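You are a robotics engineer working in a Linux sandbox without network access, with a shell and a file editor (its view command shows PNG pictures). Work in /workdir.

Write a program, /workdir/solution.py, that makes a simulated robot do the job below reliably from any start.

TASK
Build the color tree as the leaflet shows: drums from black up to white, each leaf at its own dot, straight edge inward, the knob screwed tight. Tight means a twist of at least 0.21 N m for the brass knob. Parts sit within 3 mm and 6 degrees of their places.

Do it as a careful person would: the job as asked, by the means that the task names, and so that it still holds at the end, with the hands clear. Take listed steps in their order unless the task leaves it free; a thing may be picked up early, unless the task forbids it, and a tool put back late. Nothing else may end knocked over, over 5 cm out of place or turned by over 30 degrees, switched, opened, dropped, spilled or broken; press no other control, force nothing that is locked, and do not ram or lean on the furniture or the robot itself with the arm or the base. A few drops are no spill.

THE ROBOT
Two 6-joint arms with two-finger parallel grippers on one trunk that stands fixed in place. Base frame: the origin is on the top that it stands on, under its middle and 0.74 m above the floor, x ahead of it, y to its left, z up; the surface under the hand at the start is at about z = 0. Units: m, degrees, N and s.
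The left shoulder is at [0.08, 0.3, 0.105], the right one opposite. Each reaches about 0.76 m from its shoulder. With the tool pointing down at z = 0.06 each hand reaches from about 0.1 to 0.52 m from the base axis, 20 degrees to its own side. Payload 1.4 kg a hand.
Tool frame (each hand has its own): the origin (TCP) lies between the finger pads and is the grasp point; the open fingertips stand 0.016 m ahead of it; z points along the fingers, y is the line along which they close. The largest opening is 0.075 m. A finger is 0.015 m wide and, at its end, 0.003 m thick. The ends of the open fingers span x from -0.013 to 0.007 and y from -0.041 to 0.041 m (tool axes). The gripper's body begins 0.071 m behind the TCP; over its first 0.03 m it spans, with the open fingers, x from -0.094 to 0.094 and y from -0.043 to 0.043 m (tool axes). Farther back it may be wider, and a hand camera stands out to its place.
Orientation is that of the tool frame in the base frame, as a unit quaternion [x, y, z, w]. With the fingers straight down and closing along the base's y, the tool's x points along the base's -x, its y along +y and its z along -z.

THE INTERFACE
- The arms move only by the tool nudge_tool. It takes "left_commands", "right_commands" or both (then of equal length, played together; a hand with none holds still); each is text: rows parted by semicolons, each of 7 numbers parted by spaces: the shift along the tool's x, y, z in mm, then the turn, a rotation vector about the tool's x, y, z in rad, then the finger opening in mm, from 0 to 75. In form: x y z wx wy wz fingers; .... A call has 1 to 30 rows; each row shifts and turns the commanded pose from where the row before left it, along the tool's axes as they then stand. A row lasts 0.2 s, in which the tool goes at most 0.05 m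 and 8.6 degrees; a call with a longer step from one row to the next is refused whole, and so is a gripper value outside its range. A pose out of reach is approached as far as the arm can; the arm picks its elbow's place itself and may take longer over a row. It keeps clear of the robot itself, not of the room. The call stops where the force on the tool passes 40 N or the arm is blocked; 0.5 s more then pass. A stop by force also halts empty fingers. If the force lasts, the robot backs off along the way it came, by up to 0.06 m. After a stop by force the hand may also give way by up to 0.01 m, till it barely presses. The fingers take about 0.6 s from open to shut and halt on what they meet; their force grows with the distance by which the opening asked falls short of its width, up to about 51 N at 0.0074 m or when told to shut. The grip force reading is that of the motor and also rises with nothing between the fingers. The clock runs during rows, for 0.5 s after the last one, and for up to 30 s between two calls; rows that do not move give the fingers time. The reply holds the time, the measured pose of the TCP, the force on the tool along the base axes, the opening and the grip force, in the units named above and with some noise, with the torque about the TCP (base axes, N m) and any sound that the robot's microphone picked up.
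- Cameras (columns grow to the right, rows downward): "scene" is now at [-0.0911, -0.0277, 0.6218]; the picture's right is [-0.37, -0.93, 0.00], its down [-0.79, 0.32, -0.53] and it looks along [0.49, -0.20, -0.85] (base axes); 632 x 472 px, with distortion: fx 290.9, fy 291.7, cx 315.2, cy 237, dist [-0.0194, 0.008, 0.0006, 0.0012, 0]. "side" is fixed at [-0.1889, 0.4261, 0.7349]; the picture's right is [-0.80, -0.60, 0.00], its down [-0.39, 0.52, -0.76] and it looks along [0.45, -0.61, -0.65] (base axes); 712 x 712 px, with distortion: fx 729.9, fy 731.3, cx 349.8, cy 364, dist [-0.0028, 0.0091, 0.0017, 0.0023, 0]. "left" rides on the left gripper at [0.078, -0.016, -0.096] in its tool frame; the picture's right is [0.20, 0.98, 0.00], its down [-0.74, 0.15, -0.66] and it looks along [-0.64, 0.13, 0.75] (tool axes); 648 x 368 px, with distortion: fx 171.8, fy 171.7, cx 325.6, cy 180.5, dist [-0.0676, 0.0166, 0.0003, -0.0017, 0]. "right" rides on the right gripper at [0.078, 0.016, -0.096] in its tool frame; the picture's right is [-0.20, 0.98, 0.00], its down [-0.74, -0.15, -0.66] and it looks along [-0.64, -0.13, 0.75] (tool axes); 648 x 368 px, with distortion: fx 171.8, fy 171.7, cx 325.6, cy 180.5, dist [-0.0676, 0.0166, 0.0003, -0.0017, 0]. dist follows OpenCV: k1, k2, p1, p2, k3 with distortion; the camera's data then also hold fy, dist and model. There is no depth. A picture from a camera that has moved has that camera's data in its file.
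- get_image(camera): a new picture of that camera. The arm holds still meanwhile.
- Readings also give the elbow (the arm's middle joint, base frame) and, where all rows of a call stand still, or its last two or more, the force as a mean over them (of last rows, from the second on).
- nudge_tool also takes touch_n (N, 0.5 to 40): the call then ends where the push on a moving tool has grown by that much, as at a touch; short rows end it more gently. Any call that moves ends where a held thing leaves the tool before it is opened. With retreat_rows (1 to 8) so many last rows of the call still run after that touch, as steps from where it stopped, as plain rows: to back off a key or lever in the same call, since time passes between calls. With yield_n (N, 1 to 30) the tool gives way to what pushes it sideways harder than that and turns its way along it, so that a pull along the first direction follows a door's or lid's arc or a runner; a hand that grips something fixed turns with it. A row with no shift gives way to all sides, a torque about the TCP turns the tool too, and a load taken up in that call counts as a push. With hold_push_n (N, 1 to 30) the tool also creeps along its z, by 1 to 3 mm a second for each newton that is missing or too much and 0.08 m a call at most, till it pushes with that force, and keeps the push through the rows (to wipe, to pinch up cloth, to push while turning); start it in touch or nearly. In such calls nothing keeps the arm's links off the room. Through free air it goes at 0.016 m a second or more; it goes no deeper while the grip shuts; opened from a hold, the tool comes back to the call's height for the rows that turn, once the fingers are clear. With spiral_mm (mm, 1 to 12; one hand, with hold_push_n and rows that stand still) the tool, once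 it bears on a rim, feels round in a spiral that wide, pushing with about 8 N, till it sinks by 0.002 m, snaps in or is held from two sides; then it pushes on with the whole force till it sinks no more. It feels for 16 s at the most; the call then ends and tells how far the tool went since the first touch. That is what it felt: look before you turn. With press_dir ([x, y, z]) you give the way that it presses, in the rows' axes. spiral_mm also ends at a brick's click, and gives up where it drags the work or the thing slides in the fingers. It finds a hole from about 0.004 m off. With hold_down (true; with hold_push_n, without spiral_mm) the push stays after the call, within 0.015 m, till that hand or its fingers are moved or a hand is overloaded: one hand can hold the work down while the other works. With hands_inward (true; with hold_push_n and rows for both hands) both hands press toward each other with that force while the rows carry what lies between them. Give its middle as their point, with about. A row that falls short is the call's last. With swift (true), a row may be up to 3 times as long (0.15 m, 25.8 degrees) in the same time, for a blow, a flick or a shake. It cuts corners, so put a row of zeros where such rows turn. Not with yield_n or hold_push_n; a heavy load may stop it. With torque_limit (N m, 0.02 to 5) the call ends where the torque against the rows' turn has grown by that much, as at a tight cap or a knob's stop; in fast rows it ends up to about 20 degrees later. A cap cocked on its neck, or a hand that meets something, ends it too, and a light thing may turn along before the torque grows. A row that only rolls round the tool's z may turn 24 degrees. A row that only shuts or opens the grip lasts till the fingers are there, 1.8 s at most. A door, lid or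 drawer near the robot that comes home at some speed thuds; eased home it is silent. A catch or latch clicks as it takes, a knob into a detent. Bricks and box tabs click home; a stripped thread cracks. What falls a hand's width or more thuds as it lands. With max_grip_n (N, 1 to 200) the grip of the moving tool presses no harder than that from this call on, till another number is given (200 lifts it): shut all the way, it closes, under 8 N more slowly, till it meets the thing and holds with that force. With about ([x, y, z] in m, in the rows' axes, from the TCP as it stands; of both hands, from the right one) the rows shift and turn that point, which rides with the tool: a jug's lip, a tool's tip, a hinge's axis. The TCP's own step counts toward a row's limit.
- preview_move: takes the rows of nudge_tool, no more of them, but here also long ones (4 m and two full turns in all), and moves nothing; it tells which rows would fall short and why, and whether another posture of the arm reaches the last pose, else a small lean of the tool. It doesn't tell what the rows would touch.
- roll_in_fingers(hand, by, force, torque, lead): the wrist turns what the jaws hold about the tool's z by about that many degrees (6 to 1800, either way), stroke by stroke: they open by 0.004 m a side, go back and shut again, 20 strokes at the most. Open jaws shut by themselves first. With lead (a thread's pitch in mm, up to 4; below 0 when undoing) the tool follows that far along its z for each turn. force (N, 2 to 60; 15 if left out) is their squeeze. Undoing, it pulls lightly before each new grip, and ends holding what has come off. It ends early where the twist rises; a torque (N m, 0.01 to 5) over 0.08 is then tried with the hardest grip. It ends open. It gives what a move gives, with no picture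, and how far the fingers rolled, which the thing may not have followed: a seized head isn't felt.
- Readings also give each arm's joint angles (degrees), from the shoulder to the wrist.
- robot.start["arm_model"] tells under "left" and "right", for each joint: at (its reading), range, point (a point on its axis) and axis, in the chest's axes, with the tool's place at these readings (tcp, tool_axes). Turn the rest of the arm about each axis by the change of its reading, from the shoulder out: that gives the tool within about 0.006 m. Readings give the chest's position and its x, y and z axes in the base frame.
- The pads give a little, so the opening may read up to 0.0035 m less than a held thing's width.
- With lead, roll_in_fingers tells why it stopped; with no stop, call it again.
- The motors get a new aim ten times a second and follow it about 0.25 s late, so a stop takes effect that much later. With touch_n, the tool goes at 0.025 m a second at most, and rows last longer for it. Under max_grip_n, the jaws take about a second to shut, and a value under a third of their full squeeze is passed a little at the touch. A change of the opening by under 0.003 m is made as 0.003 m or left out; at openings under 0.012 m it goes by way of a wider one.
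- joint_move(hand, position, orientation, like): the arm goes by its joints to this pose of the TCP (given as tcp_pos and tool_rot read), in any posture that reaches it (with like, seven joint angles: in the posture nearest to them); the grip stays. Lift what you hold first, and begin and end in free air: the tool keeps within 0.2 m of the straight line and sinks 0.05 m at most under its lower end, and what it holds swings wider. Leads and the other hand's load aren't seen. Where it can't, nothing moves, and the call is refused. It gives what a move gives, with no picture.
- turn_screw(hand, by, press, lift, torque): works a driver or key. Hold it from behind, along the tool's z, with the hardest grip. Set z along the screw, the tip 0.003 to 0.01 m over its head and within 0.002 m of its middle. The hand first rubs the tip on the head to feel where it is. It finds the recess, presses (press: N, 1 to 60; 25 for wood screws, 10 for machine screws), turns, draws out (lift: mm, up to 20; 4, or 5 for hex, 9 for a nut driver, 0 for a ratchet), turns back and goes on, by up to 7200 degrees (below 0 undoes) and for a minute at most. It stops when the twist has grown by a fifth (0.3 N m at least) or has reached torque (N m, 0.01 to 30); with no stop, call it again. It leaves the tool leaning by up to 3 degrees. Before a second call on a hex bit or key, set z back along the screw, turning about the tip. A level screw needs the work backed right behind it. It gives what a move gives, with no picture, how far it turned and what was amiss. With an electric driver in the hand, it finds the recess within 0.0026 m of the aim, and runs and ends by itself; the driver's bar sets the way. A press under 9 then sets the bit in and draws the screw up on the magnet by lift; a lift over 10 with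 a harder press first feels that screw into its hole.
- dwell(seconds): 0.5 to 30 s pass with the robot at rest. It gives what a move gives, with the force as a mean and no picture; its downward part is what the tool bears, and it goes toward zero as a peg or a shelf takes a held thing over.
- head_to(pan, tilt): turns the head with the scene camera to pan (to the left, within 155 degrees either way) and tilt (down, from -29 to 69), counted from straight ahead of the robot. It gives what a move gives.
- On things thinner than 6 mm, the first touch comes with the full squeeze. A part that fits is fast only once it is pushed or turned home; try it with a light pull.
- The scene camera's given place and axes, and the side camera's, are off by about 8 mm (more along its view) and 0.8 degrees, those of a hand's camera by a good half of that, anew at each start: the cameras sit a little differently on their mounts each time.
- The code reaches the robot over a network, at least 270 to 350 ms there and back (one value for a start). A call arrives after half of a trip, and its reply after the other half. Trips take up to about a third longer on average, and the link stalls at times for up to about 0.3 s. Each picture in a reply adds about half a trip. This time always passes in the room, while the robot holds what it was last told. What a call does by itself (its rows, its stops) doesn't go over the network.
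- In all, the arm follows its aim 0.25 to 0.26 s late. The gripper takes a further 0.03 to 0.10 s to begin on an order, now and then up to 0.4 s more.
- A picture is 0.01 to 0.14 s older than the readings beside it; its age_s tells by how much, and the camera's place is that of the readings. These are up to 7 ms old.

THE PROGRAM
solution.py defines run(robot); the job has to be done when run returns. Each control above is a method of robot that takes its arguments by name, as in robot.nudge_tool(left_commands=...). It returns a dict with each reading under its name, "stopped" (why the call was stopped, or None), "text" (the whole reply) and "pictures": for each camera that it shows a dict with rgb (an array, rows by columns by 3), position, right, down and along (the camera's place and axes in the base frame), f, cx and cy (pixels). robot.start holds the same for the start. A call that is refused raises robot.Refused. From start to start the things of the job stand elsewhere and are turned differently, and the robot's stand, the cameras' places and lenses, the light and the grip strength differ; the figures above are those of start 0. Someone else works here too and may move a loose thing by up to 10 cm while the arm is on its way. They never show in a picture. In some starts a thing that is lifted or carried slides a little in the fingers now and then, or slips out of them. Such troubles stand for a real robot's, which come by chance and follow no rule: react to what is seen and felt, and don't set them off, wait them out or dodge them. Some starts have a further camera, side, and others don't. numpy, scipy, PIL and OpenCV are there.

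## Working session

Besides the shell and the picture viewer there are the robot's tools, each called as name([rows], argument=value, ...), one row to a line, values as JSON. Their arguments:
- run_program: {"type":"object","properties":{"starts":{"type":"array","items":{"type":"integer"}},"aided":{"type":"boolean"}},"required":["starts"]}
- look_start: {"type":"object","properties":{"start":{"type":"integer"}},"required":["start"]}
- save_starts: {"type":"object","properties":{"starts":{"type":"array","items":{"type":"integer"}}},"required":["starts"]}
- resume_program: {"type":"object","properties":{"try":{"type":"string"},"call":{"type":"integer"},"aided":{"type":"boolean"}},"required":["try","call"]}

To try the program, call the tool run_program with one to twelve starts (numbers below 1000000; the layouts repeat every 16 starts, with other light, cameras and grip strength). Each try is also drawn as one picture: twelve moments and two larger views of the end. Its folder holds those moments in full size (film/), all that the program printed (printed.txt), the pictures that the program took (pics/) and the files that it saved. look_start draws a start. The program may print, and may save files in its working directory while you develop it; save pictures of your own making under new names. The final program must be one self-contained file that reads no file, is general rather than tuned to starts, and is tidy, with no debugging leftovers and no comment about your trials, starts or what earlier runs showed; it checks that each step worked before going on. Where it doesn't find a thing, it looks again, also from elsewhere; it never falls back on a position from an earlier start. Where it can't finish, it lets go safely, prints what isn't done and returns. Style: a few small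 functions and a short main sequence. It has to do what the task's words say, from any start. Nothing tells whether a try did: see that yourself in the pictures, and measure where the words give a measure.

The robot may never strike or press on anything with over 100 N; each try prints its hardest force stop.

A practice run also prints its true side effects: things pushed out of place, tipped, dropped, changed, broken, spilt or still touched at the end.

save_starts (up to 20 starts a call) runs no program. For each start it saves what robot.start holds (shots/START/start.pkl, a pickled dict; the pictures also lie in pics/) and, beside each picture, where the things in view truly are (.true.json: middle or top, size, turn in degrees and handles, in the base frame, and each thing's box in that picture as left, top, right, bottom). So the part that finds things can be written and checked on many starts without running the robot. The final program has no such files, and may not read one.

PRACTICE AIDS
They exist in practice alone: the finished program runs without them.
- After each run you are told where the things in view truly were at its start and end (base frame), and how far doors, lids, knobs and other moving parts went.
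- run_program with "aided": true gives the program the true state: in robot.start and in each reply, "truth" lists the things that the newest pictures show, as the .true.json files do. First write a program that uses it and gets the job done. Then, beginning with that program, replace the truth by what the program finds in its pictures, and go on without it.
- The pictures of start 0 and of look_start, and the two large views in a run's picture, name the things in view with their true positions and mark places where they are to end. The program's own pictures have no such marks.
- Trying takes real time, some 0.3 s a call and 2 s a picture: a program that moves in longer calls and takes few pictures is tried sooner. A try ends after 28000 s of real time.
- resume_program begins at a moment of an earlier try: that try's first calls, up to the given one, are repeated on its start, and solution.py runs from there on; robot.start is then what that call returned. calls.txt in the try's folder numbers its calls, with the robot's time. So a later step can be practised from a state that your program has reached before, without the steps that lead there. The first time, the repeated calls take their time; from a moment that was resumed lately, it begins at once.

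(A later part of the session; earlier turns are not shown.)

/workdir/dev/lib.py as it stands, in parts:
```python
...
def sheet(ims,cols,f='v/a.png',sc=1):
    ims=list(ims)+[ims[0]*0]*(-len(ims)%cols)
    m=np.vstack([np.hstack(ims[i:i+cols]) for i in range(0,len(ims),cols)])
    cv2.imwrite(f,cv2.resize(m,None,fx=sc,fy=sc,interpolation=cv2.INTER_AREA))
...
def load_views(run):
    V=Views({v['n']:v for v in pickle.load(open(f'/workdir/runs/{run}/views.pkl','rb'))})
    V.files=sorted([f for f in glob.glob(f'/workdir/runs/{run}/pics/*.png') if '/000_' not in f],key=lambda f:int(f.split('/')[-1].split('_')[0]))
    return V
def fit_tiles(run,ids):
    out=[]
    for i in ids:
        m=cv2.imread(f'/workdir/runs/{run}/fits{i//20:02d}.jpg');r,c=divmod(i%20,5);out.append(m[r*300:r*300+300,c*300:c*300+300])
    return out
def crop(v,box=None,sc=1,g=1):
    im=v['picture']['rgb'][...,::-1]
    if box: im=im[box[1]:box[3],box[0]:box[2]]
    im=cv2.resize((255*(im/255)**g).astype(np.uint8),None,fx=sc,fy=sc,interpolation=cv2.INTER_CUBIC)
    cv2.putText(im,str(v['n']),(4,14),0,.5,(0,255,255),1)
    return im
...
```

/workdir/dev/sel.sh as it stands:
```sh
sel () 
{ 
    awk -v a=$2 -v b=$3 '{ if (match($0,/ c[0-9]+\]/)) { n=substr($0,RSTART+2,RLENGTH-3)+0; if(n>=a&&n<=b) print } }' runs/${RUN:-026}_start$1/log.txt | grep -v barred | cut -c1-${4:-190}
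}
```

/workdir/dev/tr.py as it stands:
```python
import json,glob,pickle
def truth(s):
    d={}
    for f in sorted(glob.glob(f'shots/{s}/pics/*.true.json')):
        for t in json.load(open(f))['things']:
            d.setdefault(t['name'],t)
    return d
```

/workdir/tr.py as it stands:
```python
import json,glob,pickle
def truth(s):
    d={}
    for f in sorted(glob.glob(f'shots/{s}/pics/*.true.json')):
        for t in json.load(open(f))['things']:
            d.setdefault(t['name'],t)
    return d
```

```bash
cd /workdir && . dev/sel.sh; sel 90 25 85 200 | head -90
```

```text
[87s c25]   fit #24 9 r foot 0.25/176  inn [ 0.1  0.3  0.3 -0.1  0.2 -0. ]  vs truth [ 0.5  2.5 -0.3] [-0.3  0.2  0.4] tilt 0
[87s c25] expect foot 0.250
[87s c25]   fit #25 9 r right 0.47/60  inn [ 0.   0.1  0.   0.  -0.  -0. ] 
[94s c26]      right at [ 125. -172.  181.] err [0.4 0.3 0.7] 0.4 F [ 0.3 -0.6 -0.9] M [0.03, 0.03, -0.01] w 0.030 0.100
[94s c27]   fit #26 10 r foot 0.54/176  inn [ 0.7 -1.1 -1.6 -0.4 -0.1 -0. ]  vs truth [-0.9  1.8 -2.1] [-0.7 -0.2  0.5] tilt 0
[94s c27] expect foot 0.541
[94s c27]   fit #27 10 r right 0.42/60  inn [-0.   0.2  0.1  0.  -0.   0. ] 
[102s c28]      right at [ 316. -259.  127.] err [-0.4  0.  -0.8] 0.2 F [-0.8 -0.6 -0.4] M [-0.02, -0.06, 0.0] w 0.075 0.000
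[102s c29]   fit #28 11 r foot 0.50/160  inn [-0.2 -0.7 -0.5 -0.5  0.3  0.1]  vs truth [-0.3  2.5 -1. ] [-0.7  0.2  0.6] tilt 0
[102s c29] expect foot 0.500
[102s c29]   fit #29 11 r right 0.65/60  inn [-0.1  0.   0.   0.  -0.   0. ] 
[107s c30]      right at [ 230. -362.  376.] err [ 0.1 -0.5 -5.6] 1.1 F [-0.4  0.1  0. ] M [-0.01, 0.0, 0.04] w 0.075 0.100
[114s c32]      right at [ 284. -483.  111.] err [ 1.  -0.8 -0.2] 0.3 F [-0.2  0.1  0.7] M [-0.01, 0.01, 0.0] w 0.075 0.000
[114s c33]   fit #30 13 r first holder 0.45/55  inn [-0.1  0.3 -0.5 -0.2  0.1  0.7] 
[117s c34]      right at [ 232. -363.  379.] err [ 3.  -1.3 -2.3] 0.2 F [ 0.6  0.  -0.6] M [-0.02, -0.02, -0.02] w 0.075 0.000
[123s c35]      left at [174. 146. 126.] err [-0.7 -1.2  0.2] 0.1 F [ 0.5 -1.5  0.2] M [0.0, -0.01, 0.02] w 0.075 0.100
[123s c36]   fit #31 14 l second holder 0.38/57  inn [ 0.6  2.8 -0.3  0.2  0.1  0.2] 
[123s c36] votes [[ 60.   0.  13. 186.  65.  45.  51.  94.]
[123s c36] surveyed [2. 1. 7. 4. 2. 4. 1. 3. 3. 3. 2. 3. 2. 3. 3.]
[127s c37]      left at [232. 363. 375.] err [ 2.9  1.3 -6.7] 1.8 F [ 0.4  0.6 -0.7] M [-0.02, 0.05, 0.0] w 0.075 0.100
[127s c37] carry black 1.739 right 35 -122.305
[134s c38]      right at [ 207. -430.   73.] err [0.2 0.9 0.2] 0.3 F [0.6 0.5 0.5] M [0.01, 0.01, -0.01] w 0.058 0.100
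[134s c39] twin black 0.047 0.036
[134s c39]   fit #32 15 r black 0.05/67 BAD inn [ 0.1 -0.2 -0.1 -0.  -0.   0. ]  vs truth [ 61.5 -47.7  -0.6]  tilt 0
[134s c39] expect black 0.048
[134s c39] TROUBLE the black drum is not where it was
[134s c40]   find black 0.33 next -0.04 [ 129. -416.    0.] 28.000
[134s c40]   fit #33 16 r black 0.56/66  inn [-4.3 -0.7 -0.  -0.   0.1 -0. ]  vs truth [-0.5 -1.6 -0.5]  tilt 0
[134s c40] carry black 2.534 right -20 -50.946
[134s c40] aside black ('right', -51, np.int64(-20))
[142s c41]      right at [ 139. -436.   82.] err [ 0.3  1.1 -0.2] 0.2 F [0.5 0.5 0.4] M [0.01, -0.03, -0.01] w 0.058 0.100
[142s c42] twin black 0.470 0.463
[142s c42]   fit #34 17 r black 0.47/58  inn [ 1.2  2.2 -0.2 -0.   0.1 -0.1]  vs truth [-0.2  1.1 -0.7]  tilt 0
[142s c42] expect black 0.470
[146s c43]      right at [ 130. -425.   50.] err [-0.8  0.3  0.1] 0.1 F [ 0.3 -0.3 -0.1] M [-0.03, 0.02, 0.0] w 0.058 0.100
[146s c44] twin black 0.389 0.407
[146s c44]   fit #35 18 r black 0.39/62  inn [ 0.8 -0.1  0.   0.1 -0.  -0. ]  vs truth [ 0.7  1.  -0.5]  tilt 0
[146s c44] expect black 0.387
[150s c45]      right at [ 126. -419.   26.] err [-0.1 -0.6  0.4] 0.1 F [-0.1 -0.6  0.2] M [-0.01, 0.05, -0.03] w 0.058 0.000
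[150s c46]   fit #36 19 r black 0.34/64  inn [ 0.8  0.3 -0.  -0.1  0.1  0. ]  vs truth [ 1.1  1.6 -0.5]  tilt 0
[150s c46] expect black 0.336
[152s c47]      right at [ 127. -419.   26.] err [ 0.2 -0.1  0. ] 0.1 F [0.3 0.  0.1] M [-0.01, -0.01, -0.02] w 0.037 51.000
[152s c47] grip black 0.037 [-0.4 -0.7 -0.4 -0.1 -0.  -0.2]
[152s c48]   fit #37 20 r black 0.40/44  inn [-0.1  0.6 -0.  -0.2  0.1  0. ]  vs truth [ 1.7  1.2 -0.4]  tilt 0
[154s c49]      right at [ 134. -428.   74.] err [-0.5  1.1 -4.8] 0.7 F [-0.6  0.3 -1.2] M [-0.05, -0.03, 0.04] w 0.036 51.400
[154s c49] TROUBLE no room to set down the black drum
[162s c50]      right at [ 338. -136.  188.] err [ 2.3  2.8 -4.7] 0.7 F [ 0.2 -0.2 -0.9] M [0.01, -0.05, -0.01] w 0.036 51.300
[164s c51]      right at [ 338. -135.  190.] err [ 0.2  0.5 -1.8] 0.3 F [-1.4 -1.2 -1.2] M [-0.04, -0.02, -0.01] w 0.036 51.000
[164s c52]   fit #38 21 r foot 0.54/78  inn [-0.3 -0.3 -0.7 -0.1  0.   0.1]  vs truth [ 0.   2.5 -1.2] [-0.4 -0.   0.6] tilt 0
[164s c52] expect foot 0.542
[164s c52]   fit #39 21 r black 0.63/45  inn [-0.8 -0.1 -0.4 -0.1  0.8 -0.1]  vs truth [ 7.6  5.5 -2. ]  tilt 26
[168s c53]      right at [ 320. -146.  172.] err [-0.7  0.3 -2.5] 0.3 F [ 0.  -0.2 -0.9] M [-0.01, 0.01, 0.03] w 0.036 50.300
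[168s c54]   fit #40 22 r foot 0.49/96  inn [ 0.2 -0.1 -0.1 -0.   0.  -0. ]  vs truth [ 0.2  2.  -0.6] [-0.3 -0.   0.5] tilt 0
[168s c54] expect foot 0.491
[168s c54]   fit #41 22 r black 0.66/44  inn [-0.1 -0.   0.1 -0.2  0.3 -0. ]  vs truth [ 6.6  5.  -1.8]  tilt 21
[173s c55]      right at [ 318. -149.  173.] err [-1.2 -1.2  0. ] 0.2 F [-2.8 -0.6 -1.9] M [-0.01, 0.02, 0.01] w 0.036 51.600
[180s c56]      right at [ 307. -155.  162.] err [ 3.2  2.4 -2.8] 0.3 F [2.2 0.8 0.9] M [-0.03, -0.01, -0.03] w 0.036 51.100
[182s c57]      right at [ 310. -154.  163.] err [ 1.6 -0.2 -0.1] 0.3 F [-0.4 -1.1 -1.1] M [-0.01, -0.01, 0.01] w 0.036 51.000
[182s c57] onto black [ -39.5   72.7  136.3   -9.    24.9 -159.5]
[185s c58]      right at [ 264. -181.  114.] err [12.6  5.9 -2.9] 3.0 F [4.3 2.5 2.7] M [-0.03, 0.02, -0.02] w 0.036 50.500
[185s c58] low black [ 264. -178.  113.]
[187s c59]      right at [ 259. -183.  115.] err [ 7.6  3.4 -1.2] 1.6 F [1.4 0.1 1.2] M [0.02, -0.01, 0.01] w 0.050 0.000
[190s c60]      right at [ 338. -137.  188.] err [0.7 0.5 0.8] 0.7 F [-1.5 -1.4 -2.4] M [-0.01, 0.0, 0.0] w 0.050 0.100
[190s c61]   fit #42 23 r black 0.43/14 BAD inn [-0.6  0.7 -0.1  0.1  0.  -0. ]  vs truth [-19.9  -8.1  -0.6]  tilt 0
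[190s c62]   fit #43 24 s black 0.14/62 BAD inn [ 0.3 -0.1  0.1  0.   0.1  0. ]  vs truth [-20.7  -9.1  -0.4]  tilt 0
[194s c63]      right at [ 227. -362.  382.] err [-2.6 -0.5  0.8] 0.9 F [ 0.3 -0.1  2. ] M [-0.02, 0.02, -0.02] w 0.050 0.000
[194s c64]   fit #44 25 s black 0.15/62  inn [-0.2 -0.1 -0.2  0.  -0.   0. ]  vs truth [-20.7  -8.6  -0.8]  tilt 0
[194s c64] carry dark grey 1.975 right 40 81.762
[203s c65]      right at [180.  23.  69.] err [ 2.4 -0.   2.7] 0.6 F [-0.3 -2.6 -0.2] M [0.04, -0.02, 0.04] w 0.058 0.100
[205s c66]      right at [181.  24.  69.] err [2.5 1.4 1.8] 0.3 F [-0.2  1.2  0.2] M [0.01, -0.02, 0.03] w 0.058 0.100
[205s c67] twin dark grey 0.607 0.428
[205s c67]   fit #45 26 r dark grey 0.61/64  inn [ 1.4 -3.2  1.  -0.2  0.   0. ]  vs truth [-2.1  4.4  1. ]  tilt 0
[205s c67] expect dark grey 0.615
[209s c68]      right at [180.  47.  42.] err [ 0.5 -0.   0.1] 0.2 F [ 0.  -0.8  0.1] M [0.0, 0.06, 0.02] w 0.058 0.100
[209s c69] twin dark grey 0.612 0.477
[209s c69]   fit #46 27 r dark grey 0.61/64  inn [ 0.3  0.6  0.2 -0.2 -0.   0. ]  vs truth [-1.8  2.8  0.2]  tilt 0
[209s c69] expect dark grey 0.607
[213s c70]      right at [183.  62.  22.] err [ 0.3 -0.6 -1.2] 0.2 F [ 1.   1.  -0.1] M [-0.03, -0.03, 0.01] w 0.058 0.000
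[213s c71]   fit #47 28 r dark grey 0.45/64  inn [ 0.3 -0.1  0.4 -0.3 -0.1 -0. ]  vs truth [-2.1  2.9  0.4]  tilt 0
[213s c71] expect dark grey 0.449
[215s c72]      right at [182.  61.  22.] err [-0.1 -1.  -0.7] 0.2 F [ 0.4 -0.4 -0.1] M [-0.01, -0.01, 0.0] w 0.037 50.900
[215s c72] grip dark grey 0.037 [ 2.  -0.5  0.4  0.2  0.3  0.1]
[215s c73]   fit #48 29 r dark grey 0.49/41  inn [ 0.3  0.7 -0.1 -0.4  0.1  0. ]  vs truth [-3.6  1.7  0.3]  tilt 0
[217s c74]      right at [177.  36.  61.] err [-1.6 -2.4 -7.1] 0.7 F [ 0.6  0.  -0.6] M [0.02, -0.02, -0.01] w 0.037 50.700
[223s c75]      right at [ 236. -196.  217.] err [ 0.1 -0.   0.2] 0.3 F [-0.3 -0.4 -1.3] M [0.02, -0.02, 0.0] w 0.037 51.100
[223s c76]   fit #49 30 r foot 0.55/81  inn [-0.8  0.4  0.5  0.1  0.1  0. ]  vs truth [ 0.4  2.8 -0.1] [-0.2  0.1  0.6] tilt 0
[223s c76]   fit #50 30 r black 0.13/36 BAD inn [ 0.3  0.2  0.1 -0.1  0.1  0. ]  vs truth [-20.6  -9.2  -0.6]  tilt 0
[223s c76] expect foot 0.418
[223s c76]   fit #51 30 r dark grey 0.57/41  inn [-0.4 -0.6 -0.3  0.4 -0.6  0. ]  vs truth [ 1.5  2.1 -1.4]  tilt 1
[227s c77]      right at [ 234. -197.  197.] err [-0.5 -0.6 -1.5] 0.6 F [ 0.8 -0.6  0. ] M [-0.03, -0.02, -0.03] w 0.037 51.200
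```

```bash
cd /workdir && . dev/sel.sh; sel 85 185 210 200 | head -40; echo; sel 95 385 410 200 | head -40; cat dev/dbg.py | head -120
```

```text
[498s c185]      right at [328.  70. 195.] err [ 1.7 -3.6 -1. ] 1.4 F [-0.5  0.  -0.5] M [-0.04, 0.0, 0.0] w 0.003 58.600
[502s c186]      right at [327.  81. 162.] err [ 0.8 -1.3 -4.6] 0.7 F [-1.  -0.6 -0.6] M [-0.03, -0.04, -0.01] w 0.003 58.700
[502s c187]   fit #126 64 s teal 0.53/63  inn [-0.3 -0.2 -0.6  0.1  1.2 -0. ]  vs truth [ 6.6 -2.9  0.4] [ 0.5 -0.1 -1. ] tilt 0
[502s c188]   fit #127 65 r teal 0.50/51  inn [ 0.4  0.   0.2 -0.  -0.1 -0.1]  vs truth [ 5.6 -2.7  1.3] [ 0.3 -0.2 -1.4] tilt 0
[509s c189]      left at [269. 169. 169.] err [ 0.2 -1.   1.5] 0.8 F [ 0.4  0.3 -0.3] M [0.0, -0.01, -0.01] w 0.028 0.100
[509s c190]   fit #128 66 l teal 0.49/60  inn [-0.3  1.5 -4.8 -0.8  0.2 -0. ]  vs truth [ 4.8 -3.2 -3.5] [-0.4 -0.  -1.1] tilt 0
[513s c191]      left at [305. 178. 164.] err [-1.2 -0.5  0.2] 0.2 F [ 0.3  0.7 -0.3] M [0.02, -0.01, -0.02] w 0.028 0.100
[513s c192]   fit #129 67 l teal 0.40/67  inn [ 0.1  0.8 -1.3 -0.5  0.1 -0.1]  vs truth [ 5.7 -2.7 -0.8] [-0.2  0.  -1.1] tilt 0
[517s c193]      left at [316. 139. 128.] err [ 0.9  1.2 -0.8] 0.1 F [-0.2  0.7  0.2] M [-0.01, 0.0, -0.02] w 0.028 0.000
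[517s c194]   fit #130 68 l teal 0.34/70  inn [ 0.1  0.9 -0.7 -0.5  0.2  0.1]  vs truth [ 5.8 -3.  -0.3] [-0.4  0.2 -1. ] tilt 0
[521s c195]      left at [320. 116. 111.] err [0.7 0.7 0.3] 0.2 F [-0.1  0.1 -0.2] M [-0.02, 0.0, 0.01] w 0.028 0.200
[521s c196]   fit #131 69 l teal 0.37/64  inn [-0.   0.1 -0.8 -0.4  0.2  0.3]  vs truth [ 6.3 -2.8 -0.5] [-0.3  0.2 -0.8] tilt 0
[521s c196] grip teal [-0.6  0.7  0.9 -0.   0.   0.1]
[524s c197]      left at [320. 115. 111.] err [-0.4 -0.3  0.1] 0.2 F [-0.2 -0.5  0.8] M [0.09, -0.04, 0.01] w 0.003 59.000
[526s c198]      right at [327.  81. 163.] err [ 0.1 -0.5 -0.6] 0.2 F [ 0. -1.  0.] M [-0.02, 0.02, 0.03] w 0.028 0.100
[527s c199]      right at [334.  49. 191.] err [-0.7  1.7 -7.9] 1.0 F [-1.3 -0.4 -1.7] M [0.05, -0.03, 0.01] w 0.028 0.100
[527s c200]   fit #132 70 r teal 0.45/67  inn [ 1.1 -0.7  1.9  0.2 -0.2 -0.3]  vs truth [ 6.4 -1.4  1. ] [ 0.1 -0.2 -1.3] tilt 0
[533s c201]      right at [ 230. -364.  385.] err [ 0.4 -2.1  3.5] 0.9 F [-0.4  0.8  1.8] M [-0.02, -0.01, 0.0] w 0.028 0.100
[536s c202]      left at [295. -10. 196.] err [ -3.6 156.6  73. ] 39.5 F [-0.7  1.2 -2.8] M [-0.02, -0.06, 0.0] w 0.000 44.400
[536s c202]   ! left [] stopped in row 9 (left hand): the held thing left the tool; the comman
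[540s c203]      left at [231. 362. 380.] err [ 1.6  0.8 -2. ] 0.3 F [ 0.1 -1.8 -0.9] M [-0.01, -0.02, 0.09] w 0.000 44.500
[540s c204] believed bl0.1 retakes 0
[540s c204] true ye117.9 gr269.4 te176.3 bl0.3 pu292.6 pi171.7 re292.8 or310.8 [0.042, 0.071, 0.101, 0.132, 0.007, 0.009]
[540s c204] cpu 30.532

[1012s c385]      right at [ 255. -178.  177.] err [ 0.5  0.3 -0.1] 0.1 F [ 0.  -0.3  0.2] M [0.0, 0.04, 0.03] w 0.008 52.700
[1017s c386]      right at [ 257. -180.  184.] err [ -5.9  -9.  -23.8] 6.2 F [  0.7   0.  -14.9] M [-0.05, -0.09, -0.03] w 0.008 52.900
[1017s c386] lift 13.672 [ 1.7 -1.9  7.6]
[1024s c387]      right at [ 255. -173.  183.] err [-14.8  -7.5 -29.1] 7.9 F [ -0.7  -1.8 -17.4] M [0.02, -0.04, 0.0] w 0.008 53.200
[1028s c388]      right at [ 257. -170.  184.] err [-10.7  -3.1 -24.6] 6.9 F [  0.9  -0.4 -15.7] M [0.04, 0.01, 0.0] w 0.008 53.000
[1028s c388] swung [ 0.4 -1.6  7.7]
[1032s c389]      right at [ 251. -173.  177.] err [-5.7 -4.4  0. ] 1.1 F [ 0.2 -0.3  0.3] M [0.24, -0.17, -0.04] w 0.008 53.800
[1034s c390]      right at [ 254. -171.  177.] err [-2.4 -2.3  0.5] 0.3 F [ 0.9  0.4 -0.5] M [-0.02, -0.01, -0.03] w 0.030 0.100
[1035s c391]      right at [ 254. -172.  207.] err [ 0.1 -0.1 -0. ] 0.7 F [-0.4 -1.   0.2] M [0.01, -0.05, 0.0] w 0.030 0.000
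[1035s c392]   fit #264 130 r foot 0.49/70  inn [-0.9 -0.4  0.1 -0.   0.  -0.3]  vs truth [-14.3  -4.2  -0.4] [-0.   0.  -1.3] tilt 0
[1035s c392]   fit #265 130 r white 0.51/55  inn [ 0.1  0.2 -0.  -0.7 -0.3 -0. ]  vs truth [-13.7  -3.3  -1.1]  tilt 0
[1035s c392]   fit #266 130 r yellow 0.73/18  inn [ 0.   0.2  0.1 -0.3  0.2  0.2]  vs truth [-15.2  -4.   -0.1] [-0.2  1.4 -2.3] tilt 1
[1035s c392]   fit #267 130 r green 0.41/37  inn [-0.3  0.3 -0.2 -0.1  0.   0.2]  vs truth [-14.6  -4.9  -0.8] [ 0.   0.6 -1.3] tilt 1
[1035s c392]   fit #268 130 r teal 0.39/45  inn [-0.2 -0.1  0.2 -0.1  0.1  0. ]  vs truth [-13.4  -4.3  -0.7] [-0.1 -0.3 -1.7] tilt 1
[1035s c392]   fit #269 130 r blue 0.45/42  inn [ 0.   0.1 -0.   0.1  0.1 -0.1]  vs truth [-13.9  -3.6  -0.9] [ 0.1 -0.3 -1.4] tilt 1
[1035s c392] expect foot 0.476
[1035s c392] turned -120.000 13.672 [-7.  -4.4 -0. ] -18.309 [0.255, -0.187, 0.087, -17.0, 0]
[1035s c392] next purple left 0
[1038s c393]      left at [229. 366. 381.] err [-0.5  4.  -0.4] 1.2 F [ 0.3  0.5 -0.6] M [-0.02, -0.04, -0.03] w 0.020 0.100
[1043s c394]      right at [237.  43. 170.] err [ 0.3  0.9 -0.3] 0.1 F [0.7 0.  0. ] M [0.0, 0.02, 0.02] w 0.030 0.100
[1043s c395]   fit #270 131 r second holder 0.48/59  inn [ 0.7 -0.1  0.4  0.   0.1 -0.1] 
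[1043s c395]   fit #271 131 r purple 0.36/75  inn [ 0.1 -0.4 -0.1 -0.2 -0.   0. ]  vs truth [-8.  -6.2 -0.2] [-0.2  0.5 -1.3] tilt 0
[1043s c395]   fit #272 131 r red 0.43/76  inn [-0.1 -0.1  0.1  0.2  0.   0.3]  vs truth [-6.4 -6.3 -0.3] [ 0.1  0.3 -1. ] tilt 0
[1043s c395] expect second holder 0.416
[1047s c396]      right at [273.  40. 163.] err [ 0.2 -0.3  0.3] 0.4 F [-0.2 -1.6 -0.7] M [0.03, 0.0, -0.01] w 0.030 0.100
[1047s c397]   fit #273 132 r second holder 0.59/40  inn [ 0.4 -0.1 -0.1 -0.   0.1 -0. ] 
[1047s c397]   fit #274 132 r purple 0.40/75  inn [ 0.1 -0.3 -0.2 -0.1  0.   0.1]  vs truth [-8.  -6.1 -0.3] [-0.2  0.5 -1.2] tilt 0
[1047s c397]   fit #275 132 r red 0.50/76  inn [-0.3 -0.4  0.4 -0.   0.1  0.2]  vs truth [-6.5 -6.5  0. ] [-0.2  0.4 -1. ] tilt 0
[1047s c397] expect second holder 0.479
[1051s c398]      right at [298.  39. 138.] err [-0.1  0.3  1.1] 0.2 F [-0.6 -0.2  0.4] M [-0.02, 0.0, -0.02] w 0.030 0.000
[1051s c399]   fit #276 133 r second holder 0.57/35  inn [ 0.1 -0.4 -0.2 -0.1  0.1 -0. ] 
[1051s c399]   fit #277 133 r purple 0.43/75  inn [ 0.  -0.4 -0.6  0.   0.  -0.1]  vs truth [-8.  -6.4 -0.8] [-0.1  0.5 -1.4] tilt 0
[1051s c399]   fit #278 133 r red 0.40/76  inn [-0.2 -0.4  0.   0.1  0.1  0.1]  vs truth [-6.5 -6.7 -0.3] [-0.1  0.4 -1.1] tilt 0
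[1051s c399] expect second holder 0.443
[1051s c399] grip purple [-1.   0.5 -1.4 -0.1 -0.1 -0.2]
[1054s c400]      right at [298.  39. 138.] err [ 0.1 -0.   0.4] 0.1 F [ 0.5  0.  -0.8] M [0.0, 0.0, -0.05] w 0.003 53.100
[1056s c401]      right at [296.  37. 170.] err [-1.3 -0.9 -3.5] 0.3 F [-0.9 -1.  -2. ] M [0.01, 0.03, 0.02] w 0.003 52.600
[1058s c402]      right at [245.  40. 178.] err [ 0.8 -0.2 -9.6] 1.5 F [ 0.1  0.1 -1. ] M [0.03, 0.02, 0.03] w 0.003 53.200
[1059s c403]      left at [229. 366. 381.] err [-0.7  3.8 -0.3] 1.2 F [ 0.4 -0.4  0.5] M [-0.02, 0.0, 0.01] w 0.020 0.200
[1059s c403] meeting 86 1.000 0.016

import pickle, time, traceback, os
np.set_printoptions(precision=1,suppress=True,linewidth=200)
DBG={'ims':[],'log':[],'truth':{},'n':0,'t':0,'calls':0,'views':[]}
NAMES={'foot':'color tree foot','disc':'top disc','knob':'brass knob'}|{d:d+' drum' for d in DRUMS}|{h:h+' hue leaf' for h in HUES}
def true_pose(name,t):
    k=KIT[name]
    if name in HUES: return flat(t[0],t[1],t[3],t[2])@pose((-k.widths.max()/2,0,-LEAF_HEIGHT/2))
    return flat(t[0],t[1],t[3],t[2]-(ROD_TOP/2 if name=='foot' else k.height/2))
def layout_of(start):
    f=[t for t in start['truth'] if t['name']=='color tree foot'][0]
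    return min(LAYOUTS,key=lambda l:length(np.array(l['color tree foot'][:2])-f['centre'][:2]))
def seed(world,lay,noise=.006):
    rng=np.random.default_rng(1)
    for n in NAMES:
        if n in HUES: continue
        T=true_pose(n,lay[NAMES[n]]);T[2,3]=0;T[:2,3]+=rng.normal(size=2)*noise
        world.add(n,T,spread([9,9,.2],[.1,.1,2 if n=='foot' else 0]))
    for side,hs in ((0,['green','red','purple','yellow']),(1,['blue','pink','orange','teal'])):
        T=true_pose(hs[1],lay[NAMES[hs[1]]])@inv(Holder.seats[1]);T[2,3]=0;T[:2,3]+=rng.normal(size=2)*noise
        world.add(HOLDERS[side],T,spread([9,9,.2],[.1,.1,2]))
        for h,s in zip(hs,Holder.seats): world.add(h,s,spread([1,.4,.5],[3,1,.5]),HOLDERS[side])
def note(*a):
    s=' '.join(f'{x:.3f}' if isinstance(x,float) else str(x) for x in a)
    DBG['log'].append(f"[{DBG['t']:.0f}s c{DBG['calls']}] "+s)
def say(*a):
    note(*a);print(DBG['log'][-1])
def debug_look(world,view,reply):
    DBG['calls']+=1;DBG['n']+=1;view.n=DBG['n']
    view.truth={t['name']:[*t['centre'],t['yaw'],t['tilt']] for t in reply.get('truth') or []}
    DBG['truth'].update(view.truth)
    pic=dict(reply['pictures'][view.camera]);pic['rgb']=None
    DBG['views'].append(dict(n=view.n,camera=view.camera,picture=pic,truth=view.truth,values=dict(world.belief.values),parent=dict(world.parent),
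        where={k:world.where(k) for k in [*world.parent,*SIDE] if world.known(k)},angles={s:a.angles for s,a in world.arms.items()},width={s:a.width for s,a in world.arms.items()},cov=world.belief.cov.astype(np.float32),rows=dict(world.belief.rows)))
def mm(T): v=vector(T);return np.r_[v[:3]*1000,np.degrees(v[3:])]
def debug_fit(world,view,name,fit,expected):
    n=getattr(view,'n',0);txt=f'{n} {view.camera[0]} {name} {fit.match:.2f}/{fit.count}'
    if not fit.count: return note('  fit',txt)
    t=getattr(view,'truth',{}).get(NAMES.get(name));extra=''
    if t and fit.count:
        T=true_pose(name,t);e=mm(inv(T)@view.pose@fit.seen);extra=f' vs truth {(place(view.pose@fit.seen)-place(T))*1000} {e[3:] if name in HUES or name=="foot" else ""} tilt {t[4]}'
    note('  fit',f'#{len(DBG["ims"])}',txt,'' if fit.good else 'BAD','inn',mm(inv(expected)@fit.seen),extra)
    uv=getattr(fit,'uv',view.pixels(place(expected)[None]));ag=getattr(fit,'agree',[0])
    ins=uv[(uv>0).all(1)&(uv<view.rgb.shape[1::-1]).all(1)]
    if not len(ins): ins=np.array([view.centre])
    lo,hi=ins.min(0),ins.max(0);half=max(((hi-lo)/2).max()+10,30);sc=150/half;c=(lo+hi)/2
    M=np.array([[sc,0,150-sc*c[0]],[0,sc,150-sc*c[1]]])
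    v=cv2.warpAffine(view.rgb[...,::-1].clip(0,255).astype(np.uint8),M,(300,300),flags=cv2.INTER_CUBIC)
    m=cv2.warpAffine(view.free,M,(300,300))<.5;v[m]=v[m]*.8+[40,0,0]
    for u,w in zip(uv,ag): cv2.circle(v,tuple((M@[*u,1]).round().astype(int).clip(-9999,9999)),1,(0,255,0) if w>.35 else (0,0,255),-1)
    cv2.putText(v,txt,(3,13),0,.45,(0,255,255) if fit.good else (0,0,255),1)
    DBG['ims'].append(cv2.imencode('.jpg',v,[1,92])[1])
def debug_reply(arm,reply):
    DBG['t']=reply['time_s'];DBG['calls']+=1
    heard=[l for l in reply['text'].split('\n') if 'heard' in l]
    s=arm.side
    note('    ',s,'at',(place(arm.read)*1000).round(),'err',(place(arm.read)-place(arm.aim))*1000,f'{np.degrees(length(vector(inv(arm.aim)@arm.read)[3:])):.1f}','F',np.array(reply[s+'_contact_force']),'M',reply[s+'_moment'],'w',reply[s+'_gripper_width'],reply[s+'_grip_force'])
    DBG.setdefault('replies',[]).append(dict(n=DBG['calls'],side=s,aim=arm.aim,read=arm.read,F=reply[s+'_contact_force'],M=reply[s+'_moment'],text=reply['text'][:1500]))
    odd=[l for l in reply['text'].split('\n') if l and not l.startswith(('left','right','time_s','chest','head pan','stopped','heard','stops so'))]
    if odd: say('  ?',str(odd)[60:160],(place(arm.read)*1000).round())
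    if reply['stopped'] and 'torque grew' in reply['stopped'] and not heard: return note('  !',reply['stopped'][:30])
    if heard or reply['stopped']: say('  !',s,heard,str(reply['stopped'])[:70])
def debug_dump():
    open('log.txt','w').write('\n'.join(DBG['log'])+'\n')
    ims=DBG['ims']
    for k in range(0,len(ims),20):
        p=[cv2.imdecode(i,1) for i in ims[k:k+20]];p=p+[p[0]*0]*(-len(p)%5)
        cv2.imwrite(f'fits{k//20:02d}.jpg',np.vstack([np.hstack(p[i:i+5]) for i in range(0,len(p),5)]),[1,90])
    pickle.dump(DBG.get('replies'),open('replies.pkl','wb'))
    pickle.dump(DBG['views'],open('views.pkl','wb'))
def guarded(f):
    def run(robot):
        try: f(robot)
        except Exception: say(traceback.format_exc()[-450:])
        note('cpu',time.process_time());debug_dump()
    return run
def debug_chances(world,view,name,poses,scores):
    if not len(scores): DBG['chance']=(-9,-9,np.zeros(3));return note('  find',name,'nothing')
    b=scores.argmax();far=length(place(poses)-place(poses[b]))>(.035 if isinstance(KIT[name],Round) else .1)
    DBG['chance']=(scores[b],scores[far].max(initial=-9),place(poses[b]));DBG.setdefault('chances',[]).append((name,*DBG['chance']))
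    note('  find',name,f'{scores[b]:.2f} next {scores[far].max(initial=-9):.2f}',place(poses[b])*1000,yaw(poses[b]).round())
def debug_leaf(view,hue):
    t,f=view.truth.get(NAMES[hue]),view.truth.get(NAMES['foot'])
    if not t or not f: return ''
    F=true_pose('foot',f);F[2,3]=0
    return f"true {mm(inv(F@seat(hue))@true_pose(hue,t))[[0,1,2,5]]} tilt {t[4]}"
def debug_survey(world):
    lay=min(LAYOUTS,key=lambda l:length(np.array(l['color tree foot'][:2])-place(world.where('foot'))[:2]))
    return np.array([length(place(world.where(n))[:2]-place(true_pose(n,lay[NAMES[n]]))[:2])*1000 for n in NAMES]).round()
def debug_end(world):
    view=world.look('scene')
    say('believed',*[f'{h[:2]}{misfit(world,h)*1000:.1f}' for h in HUES if world.parent.get(h)=='foot'],'retakes',sum(world.retakes.values()))
    T=DBG['truth']
    if T:
        F=true_pose('foot',T[NAMES['foot']]);F[2,3]=0
        say('true',*[f'{h[:2]}{1000*length(apply(inv(F@seat(h)),np.array(T[NAMES[h]][:3]))-KIT[h].corners.max(0)/2):.1f}' for h in HUES],[T[NAMES[n]][2] for n in STACK])
PROBE=False
def debug_probe(arm,grip,heading):
    if not PROBE: return
    w=arm.world
    def tr():
        t=w.look('scene').truth;return t.get('brass knob'),t.get('color tree foot')
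    note('probe',*tr())
    for k in range(3):
        arm.grip(0);ms=[]
        for a in range(3,25,3):
            arm.play(arm.straining(grip(np.array([heading-a]*2)),-1.5*Z,PINCH));ms.append(float(arm.moment[2]))
            if ms[-1]>.45+.1*k: break
        arm.go(grip(heading-a+2),settle=False);arm.grip(KNOB_OPENING);arm.go(grip(heading))
        say('probe',ms,*tr())
```

```bash
cd /workdir && . dev/sel.sh; sel 81 92 122 200 | head -70; cat > dev/t52.py <<'E'
from lib import *
sheet(fit_tiles(sys.argv[1],[int(x) for x in sys.argv[2:]]),4,sc=1.3)
E
python3 dev/t52.py 026_start81 59 60 63 66 69 72 75 78
```

```text
[259s c92]      left at [ 212. -164.   75.] err [2.6 2.7 4.2] 1.2 F [-0.3  0.7 -0.5] M [0.03, 0.01, 0.03] w 0.058 0.100
[262s c93]      left at [ 211. -168.   73.] err [ 1.7 -1.4  1.5] 0.6 F [ 1.3 -0.8  0.5] M [0.05, 0.03, -0.01] w 0.058 0.100
[262s c94] twin light grey 0.465 0.289
[262s c94]   fit #57 34 l light grey 0.46/67  inn [ 4.2  3.   2.8  0.2  0.1 -0.1]  vs truth [ 0.2 -3.7  2.8]  tilt 0
[262s c94] expect light grey 0.464
[266s c95]      left at [ 190. -184.   48.] err [ 1.8 -1.   1.8] 0.4 F [-0.2 -0.2 -0.3] M [0.04, -0.04, 0.01] w 0.058 0.200
[266s c96] twin light grey 0.442 0.319
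[266s c96]   fit #58 35 l light grey 0.44/67  inn [ 1.   1.   1.1  0.   0.1 -0. ]  vs truth [ 0.2 -3.6  1.2]  tilt 0
[266s c96] expect light grey 0.438
[270s c97]      left at [ 176. -195.   26.] err [-0.1 -1.2 -0.5] 0.3 F [-0.9  1.   0.4] M [-0.02, -0.02, 0.01] w 0.058 0.000
[270s c98]   fit #59 36 l light grey 0.39/66  inn [-0.3 -0.2  1.   0.1  0.1 -0. ]  vs truth [ 0.6 -3.4  1.1]  tilt 0
[270s c98] expect light grey 0.388
[272s c99]      left at [ 176. -195.   26.] err [ 0.5 -0.3 -0.1] 0.1 F [-0.4  0.2  0.7] M [-0.01, -0.04, -0.01] w 0.037 58.600
[272s c99] grip light grey 0.037 [-0.2  1.1  1.  -0.1  0.2  0.2]
[272s c100]   fit #60 37 l light grey 0.39/44  inn [-0.8  0.8  0.3  0.  -0.  -0. ]  vs truth [ 0.  -3.9  0.4]  tilt 0
[275s c101]      left at [ 192. -180.   61.] err [ -0.4   0.1 -12.3] 1.4 F [-2.   0.8 -0.9] M [0.01, -0.03, 0.02] w 0.037 58.900
[281s c102]      left at [360.  34. 212.] err [-0.4  1.5 -3.2] 0.5 F [-0.7  0.1 -0.5] M [0.01, -0.02, -0.01] w 0.037 58.600
[281s c103]   fit #61 38 l foot 0.58/72  inn [ 0.4  0.8 -0.1  0.  -0.  -0.1]  vs truth [ 7.3 -3.9 -0.7] [ 0.1 -0.3 -0.3] tilt 0
[281s c103]   fit #62 38 l dark grey 0.44/50  inn [ 0.1 -0.  -0.  -0.   0.2  0. ]  vs truth [ 6.8 -3.1 -0.5]  tilt 0
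[281s c103] expect foot 0.520
[281s c103]   fit #63 38 l light grey 0.24/53  inn [-4.3  0.4 -0.2  0.3 -2.2 -0.1]  vs truth [11.1 -0.6 -1.5]  tilt 1
[285s c104]      left at [358.  29. 195.] err [ 0.1  0.5 -0.4] 0.3 F [ 0.6 -0.4  1.4] M [0.04, 0.0, 0.01] w 0.037 57.600
[285s c105]   fit #64 39 l foot 0.56/72  inn [-0.   0.1 -0.2 -0.  -0.  -0.1]  vs truth [ 7.9 -3.2 -0.8] [ 0.  -0.3 -0.3] tilt 0
[285s c105]   fit #65 39 l dark grey 0.37/60  inn [ 0.2 -0.  -0.2  0.1  0.1  0. ]  vs truth [ 6.8 -3.1 -0.8]  tilt 0
[285s c105] expect foot 0.475
[285s c105]   fit #66 39 l light grey 0.29/52  inn [-0.7 -0.6  0.2  0.1 -0.5  0.1]  vs truth [11.5  0.7 -1.2]  tilt 2
[289s c106]      left at [359.  28. 194.] err [0.6 0.1 0.5] 0.1 F [-0.3 -0.5  0.1] M [0.02, -0.03, -0.01] w 0.037 58.200
[293s c107]      left at [359.  26. 187.] err [ 3.6 -4.   9.7] 2.2 F [0.5 0.5 0.9] M [0.03, -0.02, -0.02] w 0.037 57.700
[293s c107] onto light grey [ -1.8   1.6 171.2   1.    0.8  82.6]
[293s c107] missed rod light grey [ -1.8   1.6 171.2   1.    0.8  82.6]
[296s c108]      left at [358.  27. 202.] err [-0.2 -1.1 -0. ] 0.3 F [-0.3  0.  -0.4] M [0.02, 0.0, 0.0] w 0.037 58.800
[296s c109]   fit #67 40 l foot 0.60/72  inn [-0.4 -1.   0.  -0.1  0.   0.1]  vs truth [ 8.5 -2.3 -0.6] [-0.  -0.2 -0.1] tilt 0
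[296s c109]   fit #68 40 l dark grey 0.40/57  inn [-0.1 -0.4  0.   0.   0.  -0. ]  vs truth [ 7.1 -2.7 -0.6]  tilt 0
[296s c109] expect foot 0.516
[296s c109]   fit #69 40 l light grey 0.33/52  inn [ 0.2  0.7  0.6 -1.7  0.5 -0. ]  vs truth [12.3  0.5 -0.6]  tilt 3
[300s c110]      left at [357.  29. 194.] err [-0.7 -0.2 -0.3] 0.1 F [ 0.1 -0.6 -0.1] M [0.0, 0.02, 0.01] w 0.037 58.400
[300s c111]   fit #70 41 l foot 0.57/72  inn [ 0.1  0.8  0.1  0.1 -0.1 -0. ]  vs truth [ 7.6 -3.9 -0.5] [ 0.1 -0.3 -0.2] tilt 0
[300s c111]   fit #71 41 l dark grey 0.34/60  inn [-0.   0.1 -0.1  0.   0.   0. ]  vs truth [ 7.  -3.1 -0.7]  tilt 0
[300s c111] expect foot 0.467
[300s c111]   fit #72 41 l light grey 0.29/52  inn [-0.1  0.2 -0.  -0.1  0.2  0. ]  vs truth [12.9 -0.1 -0.5]  tilt 3
[303s c112]      left at [357.  29. 192.] err [-0.5  0.2 -0.4] 0.3 F [-1.3  0.9 -1. ] M [-0.02, 0.0, -0.01] w 0.037 58.300
[307s c113]      left at [359.  28. 187.] err [ 2.3 -3.8 10.7] 2.2 F [0.2 0.9 2.7] M [-0.03, 0.02, 0.0] w 0.037 58.400
[307s c113] onto light grey [ -1.6   0.3 171.9   1.2   0.1  82.6]
[307s c113] missed rod light grey [ -1.6   0.3 171.9   1.2   0.1  82.6]
[310s c114]      left at [358.  29. 200.] err [ 0.3 -0.1 -0.9] 0.1 F [-0.3  0.  -0.2] M [-0.02, -0.02, -0.02] w 0.037 58.100
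[310s c115]   fit #73 42 l foot 0.56/72  inn [ 0.   0.5  0.1  0.  -0.  -0. ]  vs truth [ 7.8 -3.6 -0.6] [ 0.1 -0.2 -0.2] tilt 0
[310s c115]   fit #74 42 l dark grey 0.40/55  inn [0.1 0.2 0.  0.1 0.1 0. ]  vs truth [ 6.8 -3.2 -0.7]  tilt 0
[310s c115] expect foot 0.492
[310s c115]   fit #75 42 l light grey 0.28/52  inn [-0.7 -0.7 -0.5  1.3  0.1  0. ]  vs truth [12.4  0.2 -1.6]  tilt 3
[314s c116]      left at [359.  27. 196.] err [ 1.3 -0.9  0.1] 0.2 F [-0.9  1.1 -0.9] M [-0.01, 0.03, -0.01] w 0.037 57.900
[314s c117]   fit #76 43 l foot 0.58/72  inn [-0.1 -0.5  0.1 -0.  -0.   0.1]  vs truth [ 8.1 -2.7 -0.6] [ 0.  -0.2 -0.1] tilt 0
[314s c117]   fit #77 43 l dark grey 0.36/60  inn [-0.1 -0.1 -0.1  0.  -0.  -0. ]  vs truth [ 7.  -3.  -0.8]  tilt 0
[314s c117] expect foot 0.481
[314s c117]   fit #78 43 l light grey 0.29/52  inn [-0.  -0.7  0.2 -0.1 -0.2 -0. ]  vs truth [11.6  0.6 -1.4]  tilt 2
[318s c118]      left at [358.  28. 194.] err [-0.6  0.2  0.2] 0.1 F [ 0.7 -1.  -0.3] M [0.04, 0.04, -0.03] w 0.037 57.800
[322s c119]      left at [358.  29. 187.] err [ 2.8 -3.   9.9] 2.3 F [-0.9 -0.2  1.5] M [0.01, 0.05, -0.01] w 0.037 58.100
[322s c119] onto light grey [  0.2  -0.9 171.4   1.3   0.5  82.6]
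[322s c119] missed rod light grey [  0.2  -0.9 171.4   1.3   0.5  82.6]
[325s c120]      left at [358.  29. 202.] err [-0.3  1.   0.8] 0.2 F [ 1.  -0.7  0.5] M [0.01, -0.01, 0.0] w 0.037 58.100
[325s c121]   fit #79 44 l foot 0.59/72  inn [ 0.  -0.1 -0.  -0.  -0.  -0. ]  vs truth [ 7.9 -3.1 -0.7] [ 0.  -0.3 -0.2] tilt 0
[325s c121]   fit #80 44 l dark grey 0.41/55  inn [-0. -0. -0.  0.  0. -0.]  vs truth [ 7.  -3.  -0.7]  tilt 0
[325s c121] expect foot 0.510
[325s c121]   fit #81 44 l light grey 0.29/52  inn [-0.1  0.2  0.2 -0.9  0.2 -0. ]  vs truth [11.6  0.6 -0.9]  tilt 3
[328s c122]      left at [359.  28. 194.] err [ 1.   0.1 -0.6] 0.4 F [-0.1 -0.1  0.6] M [0.02, 0.0, 0.0] w 0.037 58.400
```

View /workdir/v/a.png

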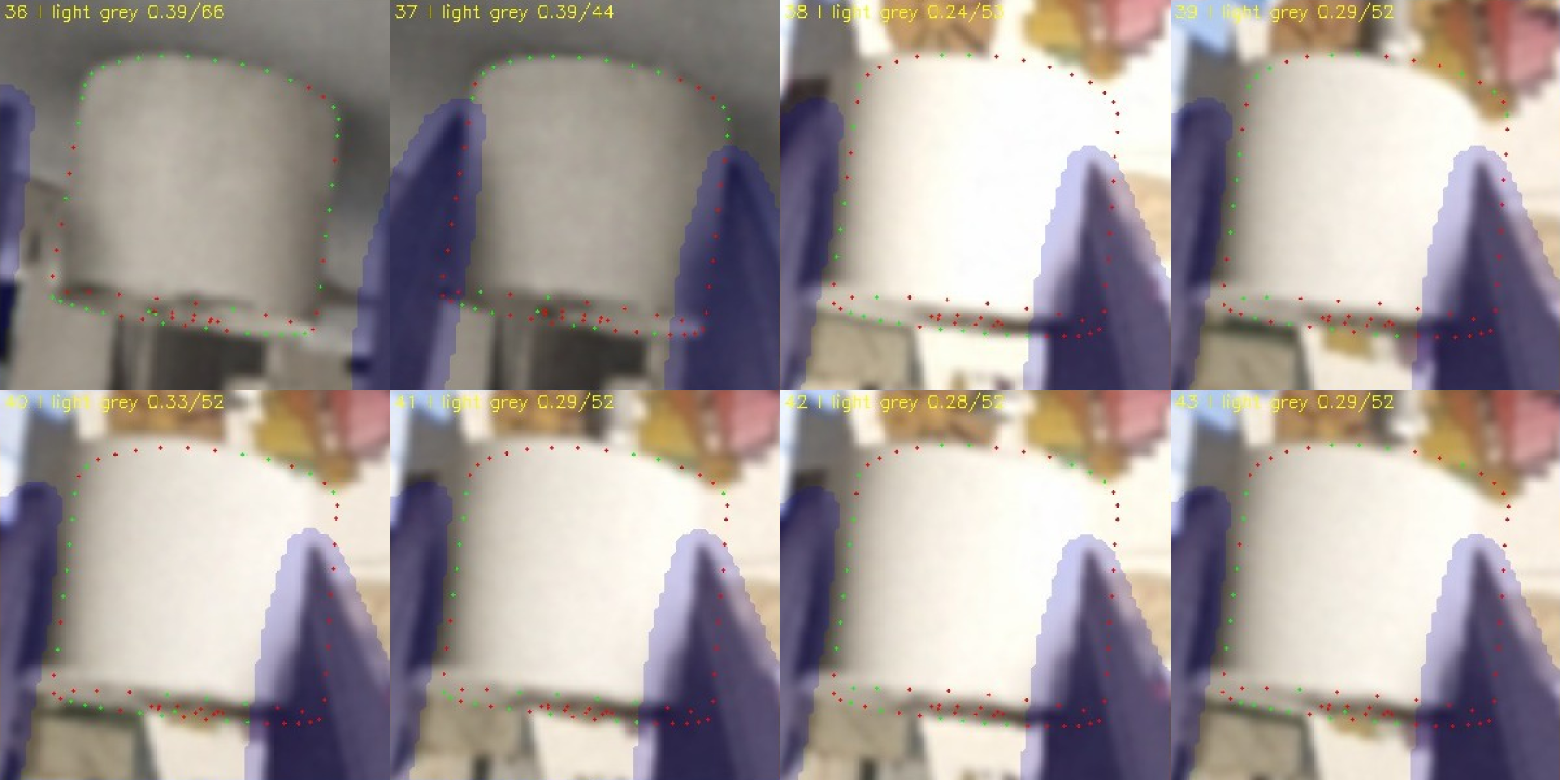

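```bash
cd /workdir && . dev/sel.sh; sel 95 403 410 220 | head; ls runs/026_start95 runs/026_start95/film | head -40; cat > dev/t53.py <<'E'
from lib import *
ims=[]
for r in ('026_start85','026_start95'):
    V=load_views(r);n=max(V.keys());v=V[n];ims.append(crop(v,sc=1.5));print(v['truth'])
sheet(ims,2)
E
python3 dev/t53.py | cut -c1-900
```

```text
[1059s c403]      left at [229. 366. 381.] err [-0.7  3.8 -0.3] 1.2 F [ 0.4 -0.4  0.5] M [-0.02, 0.0, 0.01] w 0.020 0.200
[1059s c403] meeting 86 1.000 0.016
[1062s c404]      right at [208.   4. 175.] err [-20.7 -78.8 -24. ] 87.6 F [-0.7  0.1 -0.4] M [-0.02, -0.03, 0.0] w 0.000 40.700
[1062s c404]   ! right [] stopped in row 6 (right hand): the held thing left the tool; the comma
[1063s c405]      left at [229. 365. 381.] err [-0.7  3.7 -0.3] 1.1 F [-0.2  0.4  0.2] M [0.01, 0.01, 0.02] w 0.020 0.000
[1067s c406]      right at [ 228. -360.  380.] err [-1.7  1.4 -1.3] 0.9 F [-0.4 -1.1  0.7] M [-0.02, 0.01, 0.07] w 0.000 41.200
[1067s c407] believed ye1.3 gr0.2 te0.2 bl0.1 retakes 0
[1067s c407] true ye0.9 gr0.3 te0.2 bl0.3 pu219.9 pi206.0 re330.8 or204.3 [0.042, 0.071, 0.101, 0.132, 0.007, 0.009]
[1067s c407] cpu 59.439
runs/026_start95:
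calls.txt
film
film.png
fits00.jpg
fits01.jpg
fits02.jpg
fits03.jpg
fits04.jpg
fits05.jpg
fits06.jpg
fits07.jpg
fits08.jpg
fits09.jpg
fits10.jpg
fits11.jpg
fits12.jpg
fits13.jpg
log.txt
pics
printed.txt
replies.pkl
solution.py
views.pkl

runs/026_start95/film:
00_0s.png
01_64s.png
02_100s.png
03_148s.png
04_235s.png
05_334s.png
06_503s.png
07_638s.png
08_725s.png
09_871s.png
10_959s.png
11_1068s.png
{'color tree foot': [0.404, -0.208, 0.087, 73.0, 0], 'black drum': [0.404, -0.208, 0.042, -50.0, 0], 'dark grey drum': [0.404, -0.209, 0.071, 68.0, 0], 'light grey drum': [0.404, -0.208, 0.101, -115.0, 0], 'white drum': [0.404, -0.209, 0.132, 18.0, 0], 'green hue leaf': [0.448, 0.109, 0.075, -11.0, 1], 'red hue leaf': [0.438, 0.064, 0.076, -11.0, 0], 'purple hue leaf': [0.43, 0.018, 0.076, -11.0, 0], 'yellow hue leaf': [0.421, -0.027, 0.075, -11.0, 1], 'blue hue leaf': [0.346, -0.239, 0.078, -152.0, 1], 'pink hue leaf': [0.394, -0.433, 0.075, -7.0, 1], 'orange hue leaf': [0.389, -0.479, 0.075, -7.0, 1], 'teal hue leaf': [0.31, -0.038, 0.002, -163.0, 90], 'top disc': [0.122, -0.181, 0.007, -138.0, 0], 'brass knob': [0.116, -0.474, 0.009, -137.0, 0], 'set square': [0.069, 0.619, 0.187, 104.0, 0]}
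{'color tree foot': [0.255, -0.187, 0.087, -17.0, 0], 'black drum': [0.255, -0.187, 0.042, 96.0, 0], 'dark grey drum': [0.255, -0.187, 0.071, 13.0, 0], 'light grey drum': [0.255, -0.187, 0.101, 91.0, 0], 'white drum': [0.255, -0.188, 0.132, 148.0, 0], 'green hue leaf': [0.313, -0.156, 0.078, 28.0, 1], 'red hue leaf': [0.333, 0.066, 0.076, -3.0, 0], 'purple hue leaf': [0.225, 0.036, 0.002, -6.0, 90], 'yellow hue leaf': [0.319, -0.206, 0.078, -16.0, 1], 'blue hue leaf': [0.224, -0.129, 0.078, 118.0, 1], 'pink hue leaf': [0.283, -0.405, 0.075, -15.0, 1], 'orange hue leaf': [0.271, -0.449, 0.075, -15.0, 1], 'teal hue leaf': [0.271, -0.134, 0.078, 73.0, 1], 'top disc': [0.073, 0.154, 0.007, -32.0, 0], 'brass knob': [-0.014, -0.423, 0.009, -84.0, 0], 'leaf holder': [0.257, -0.421, 0.012, -105.0, 0]}
```

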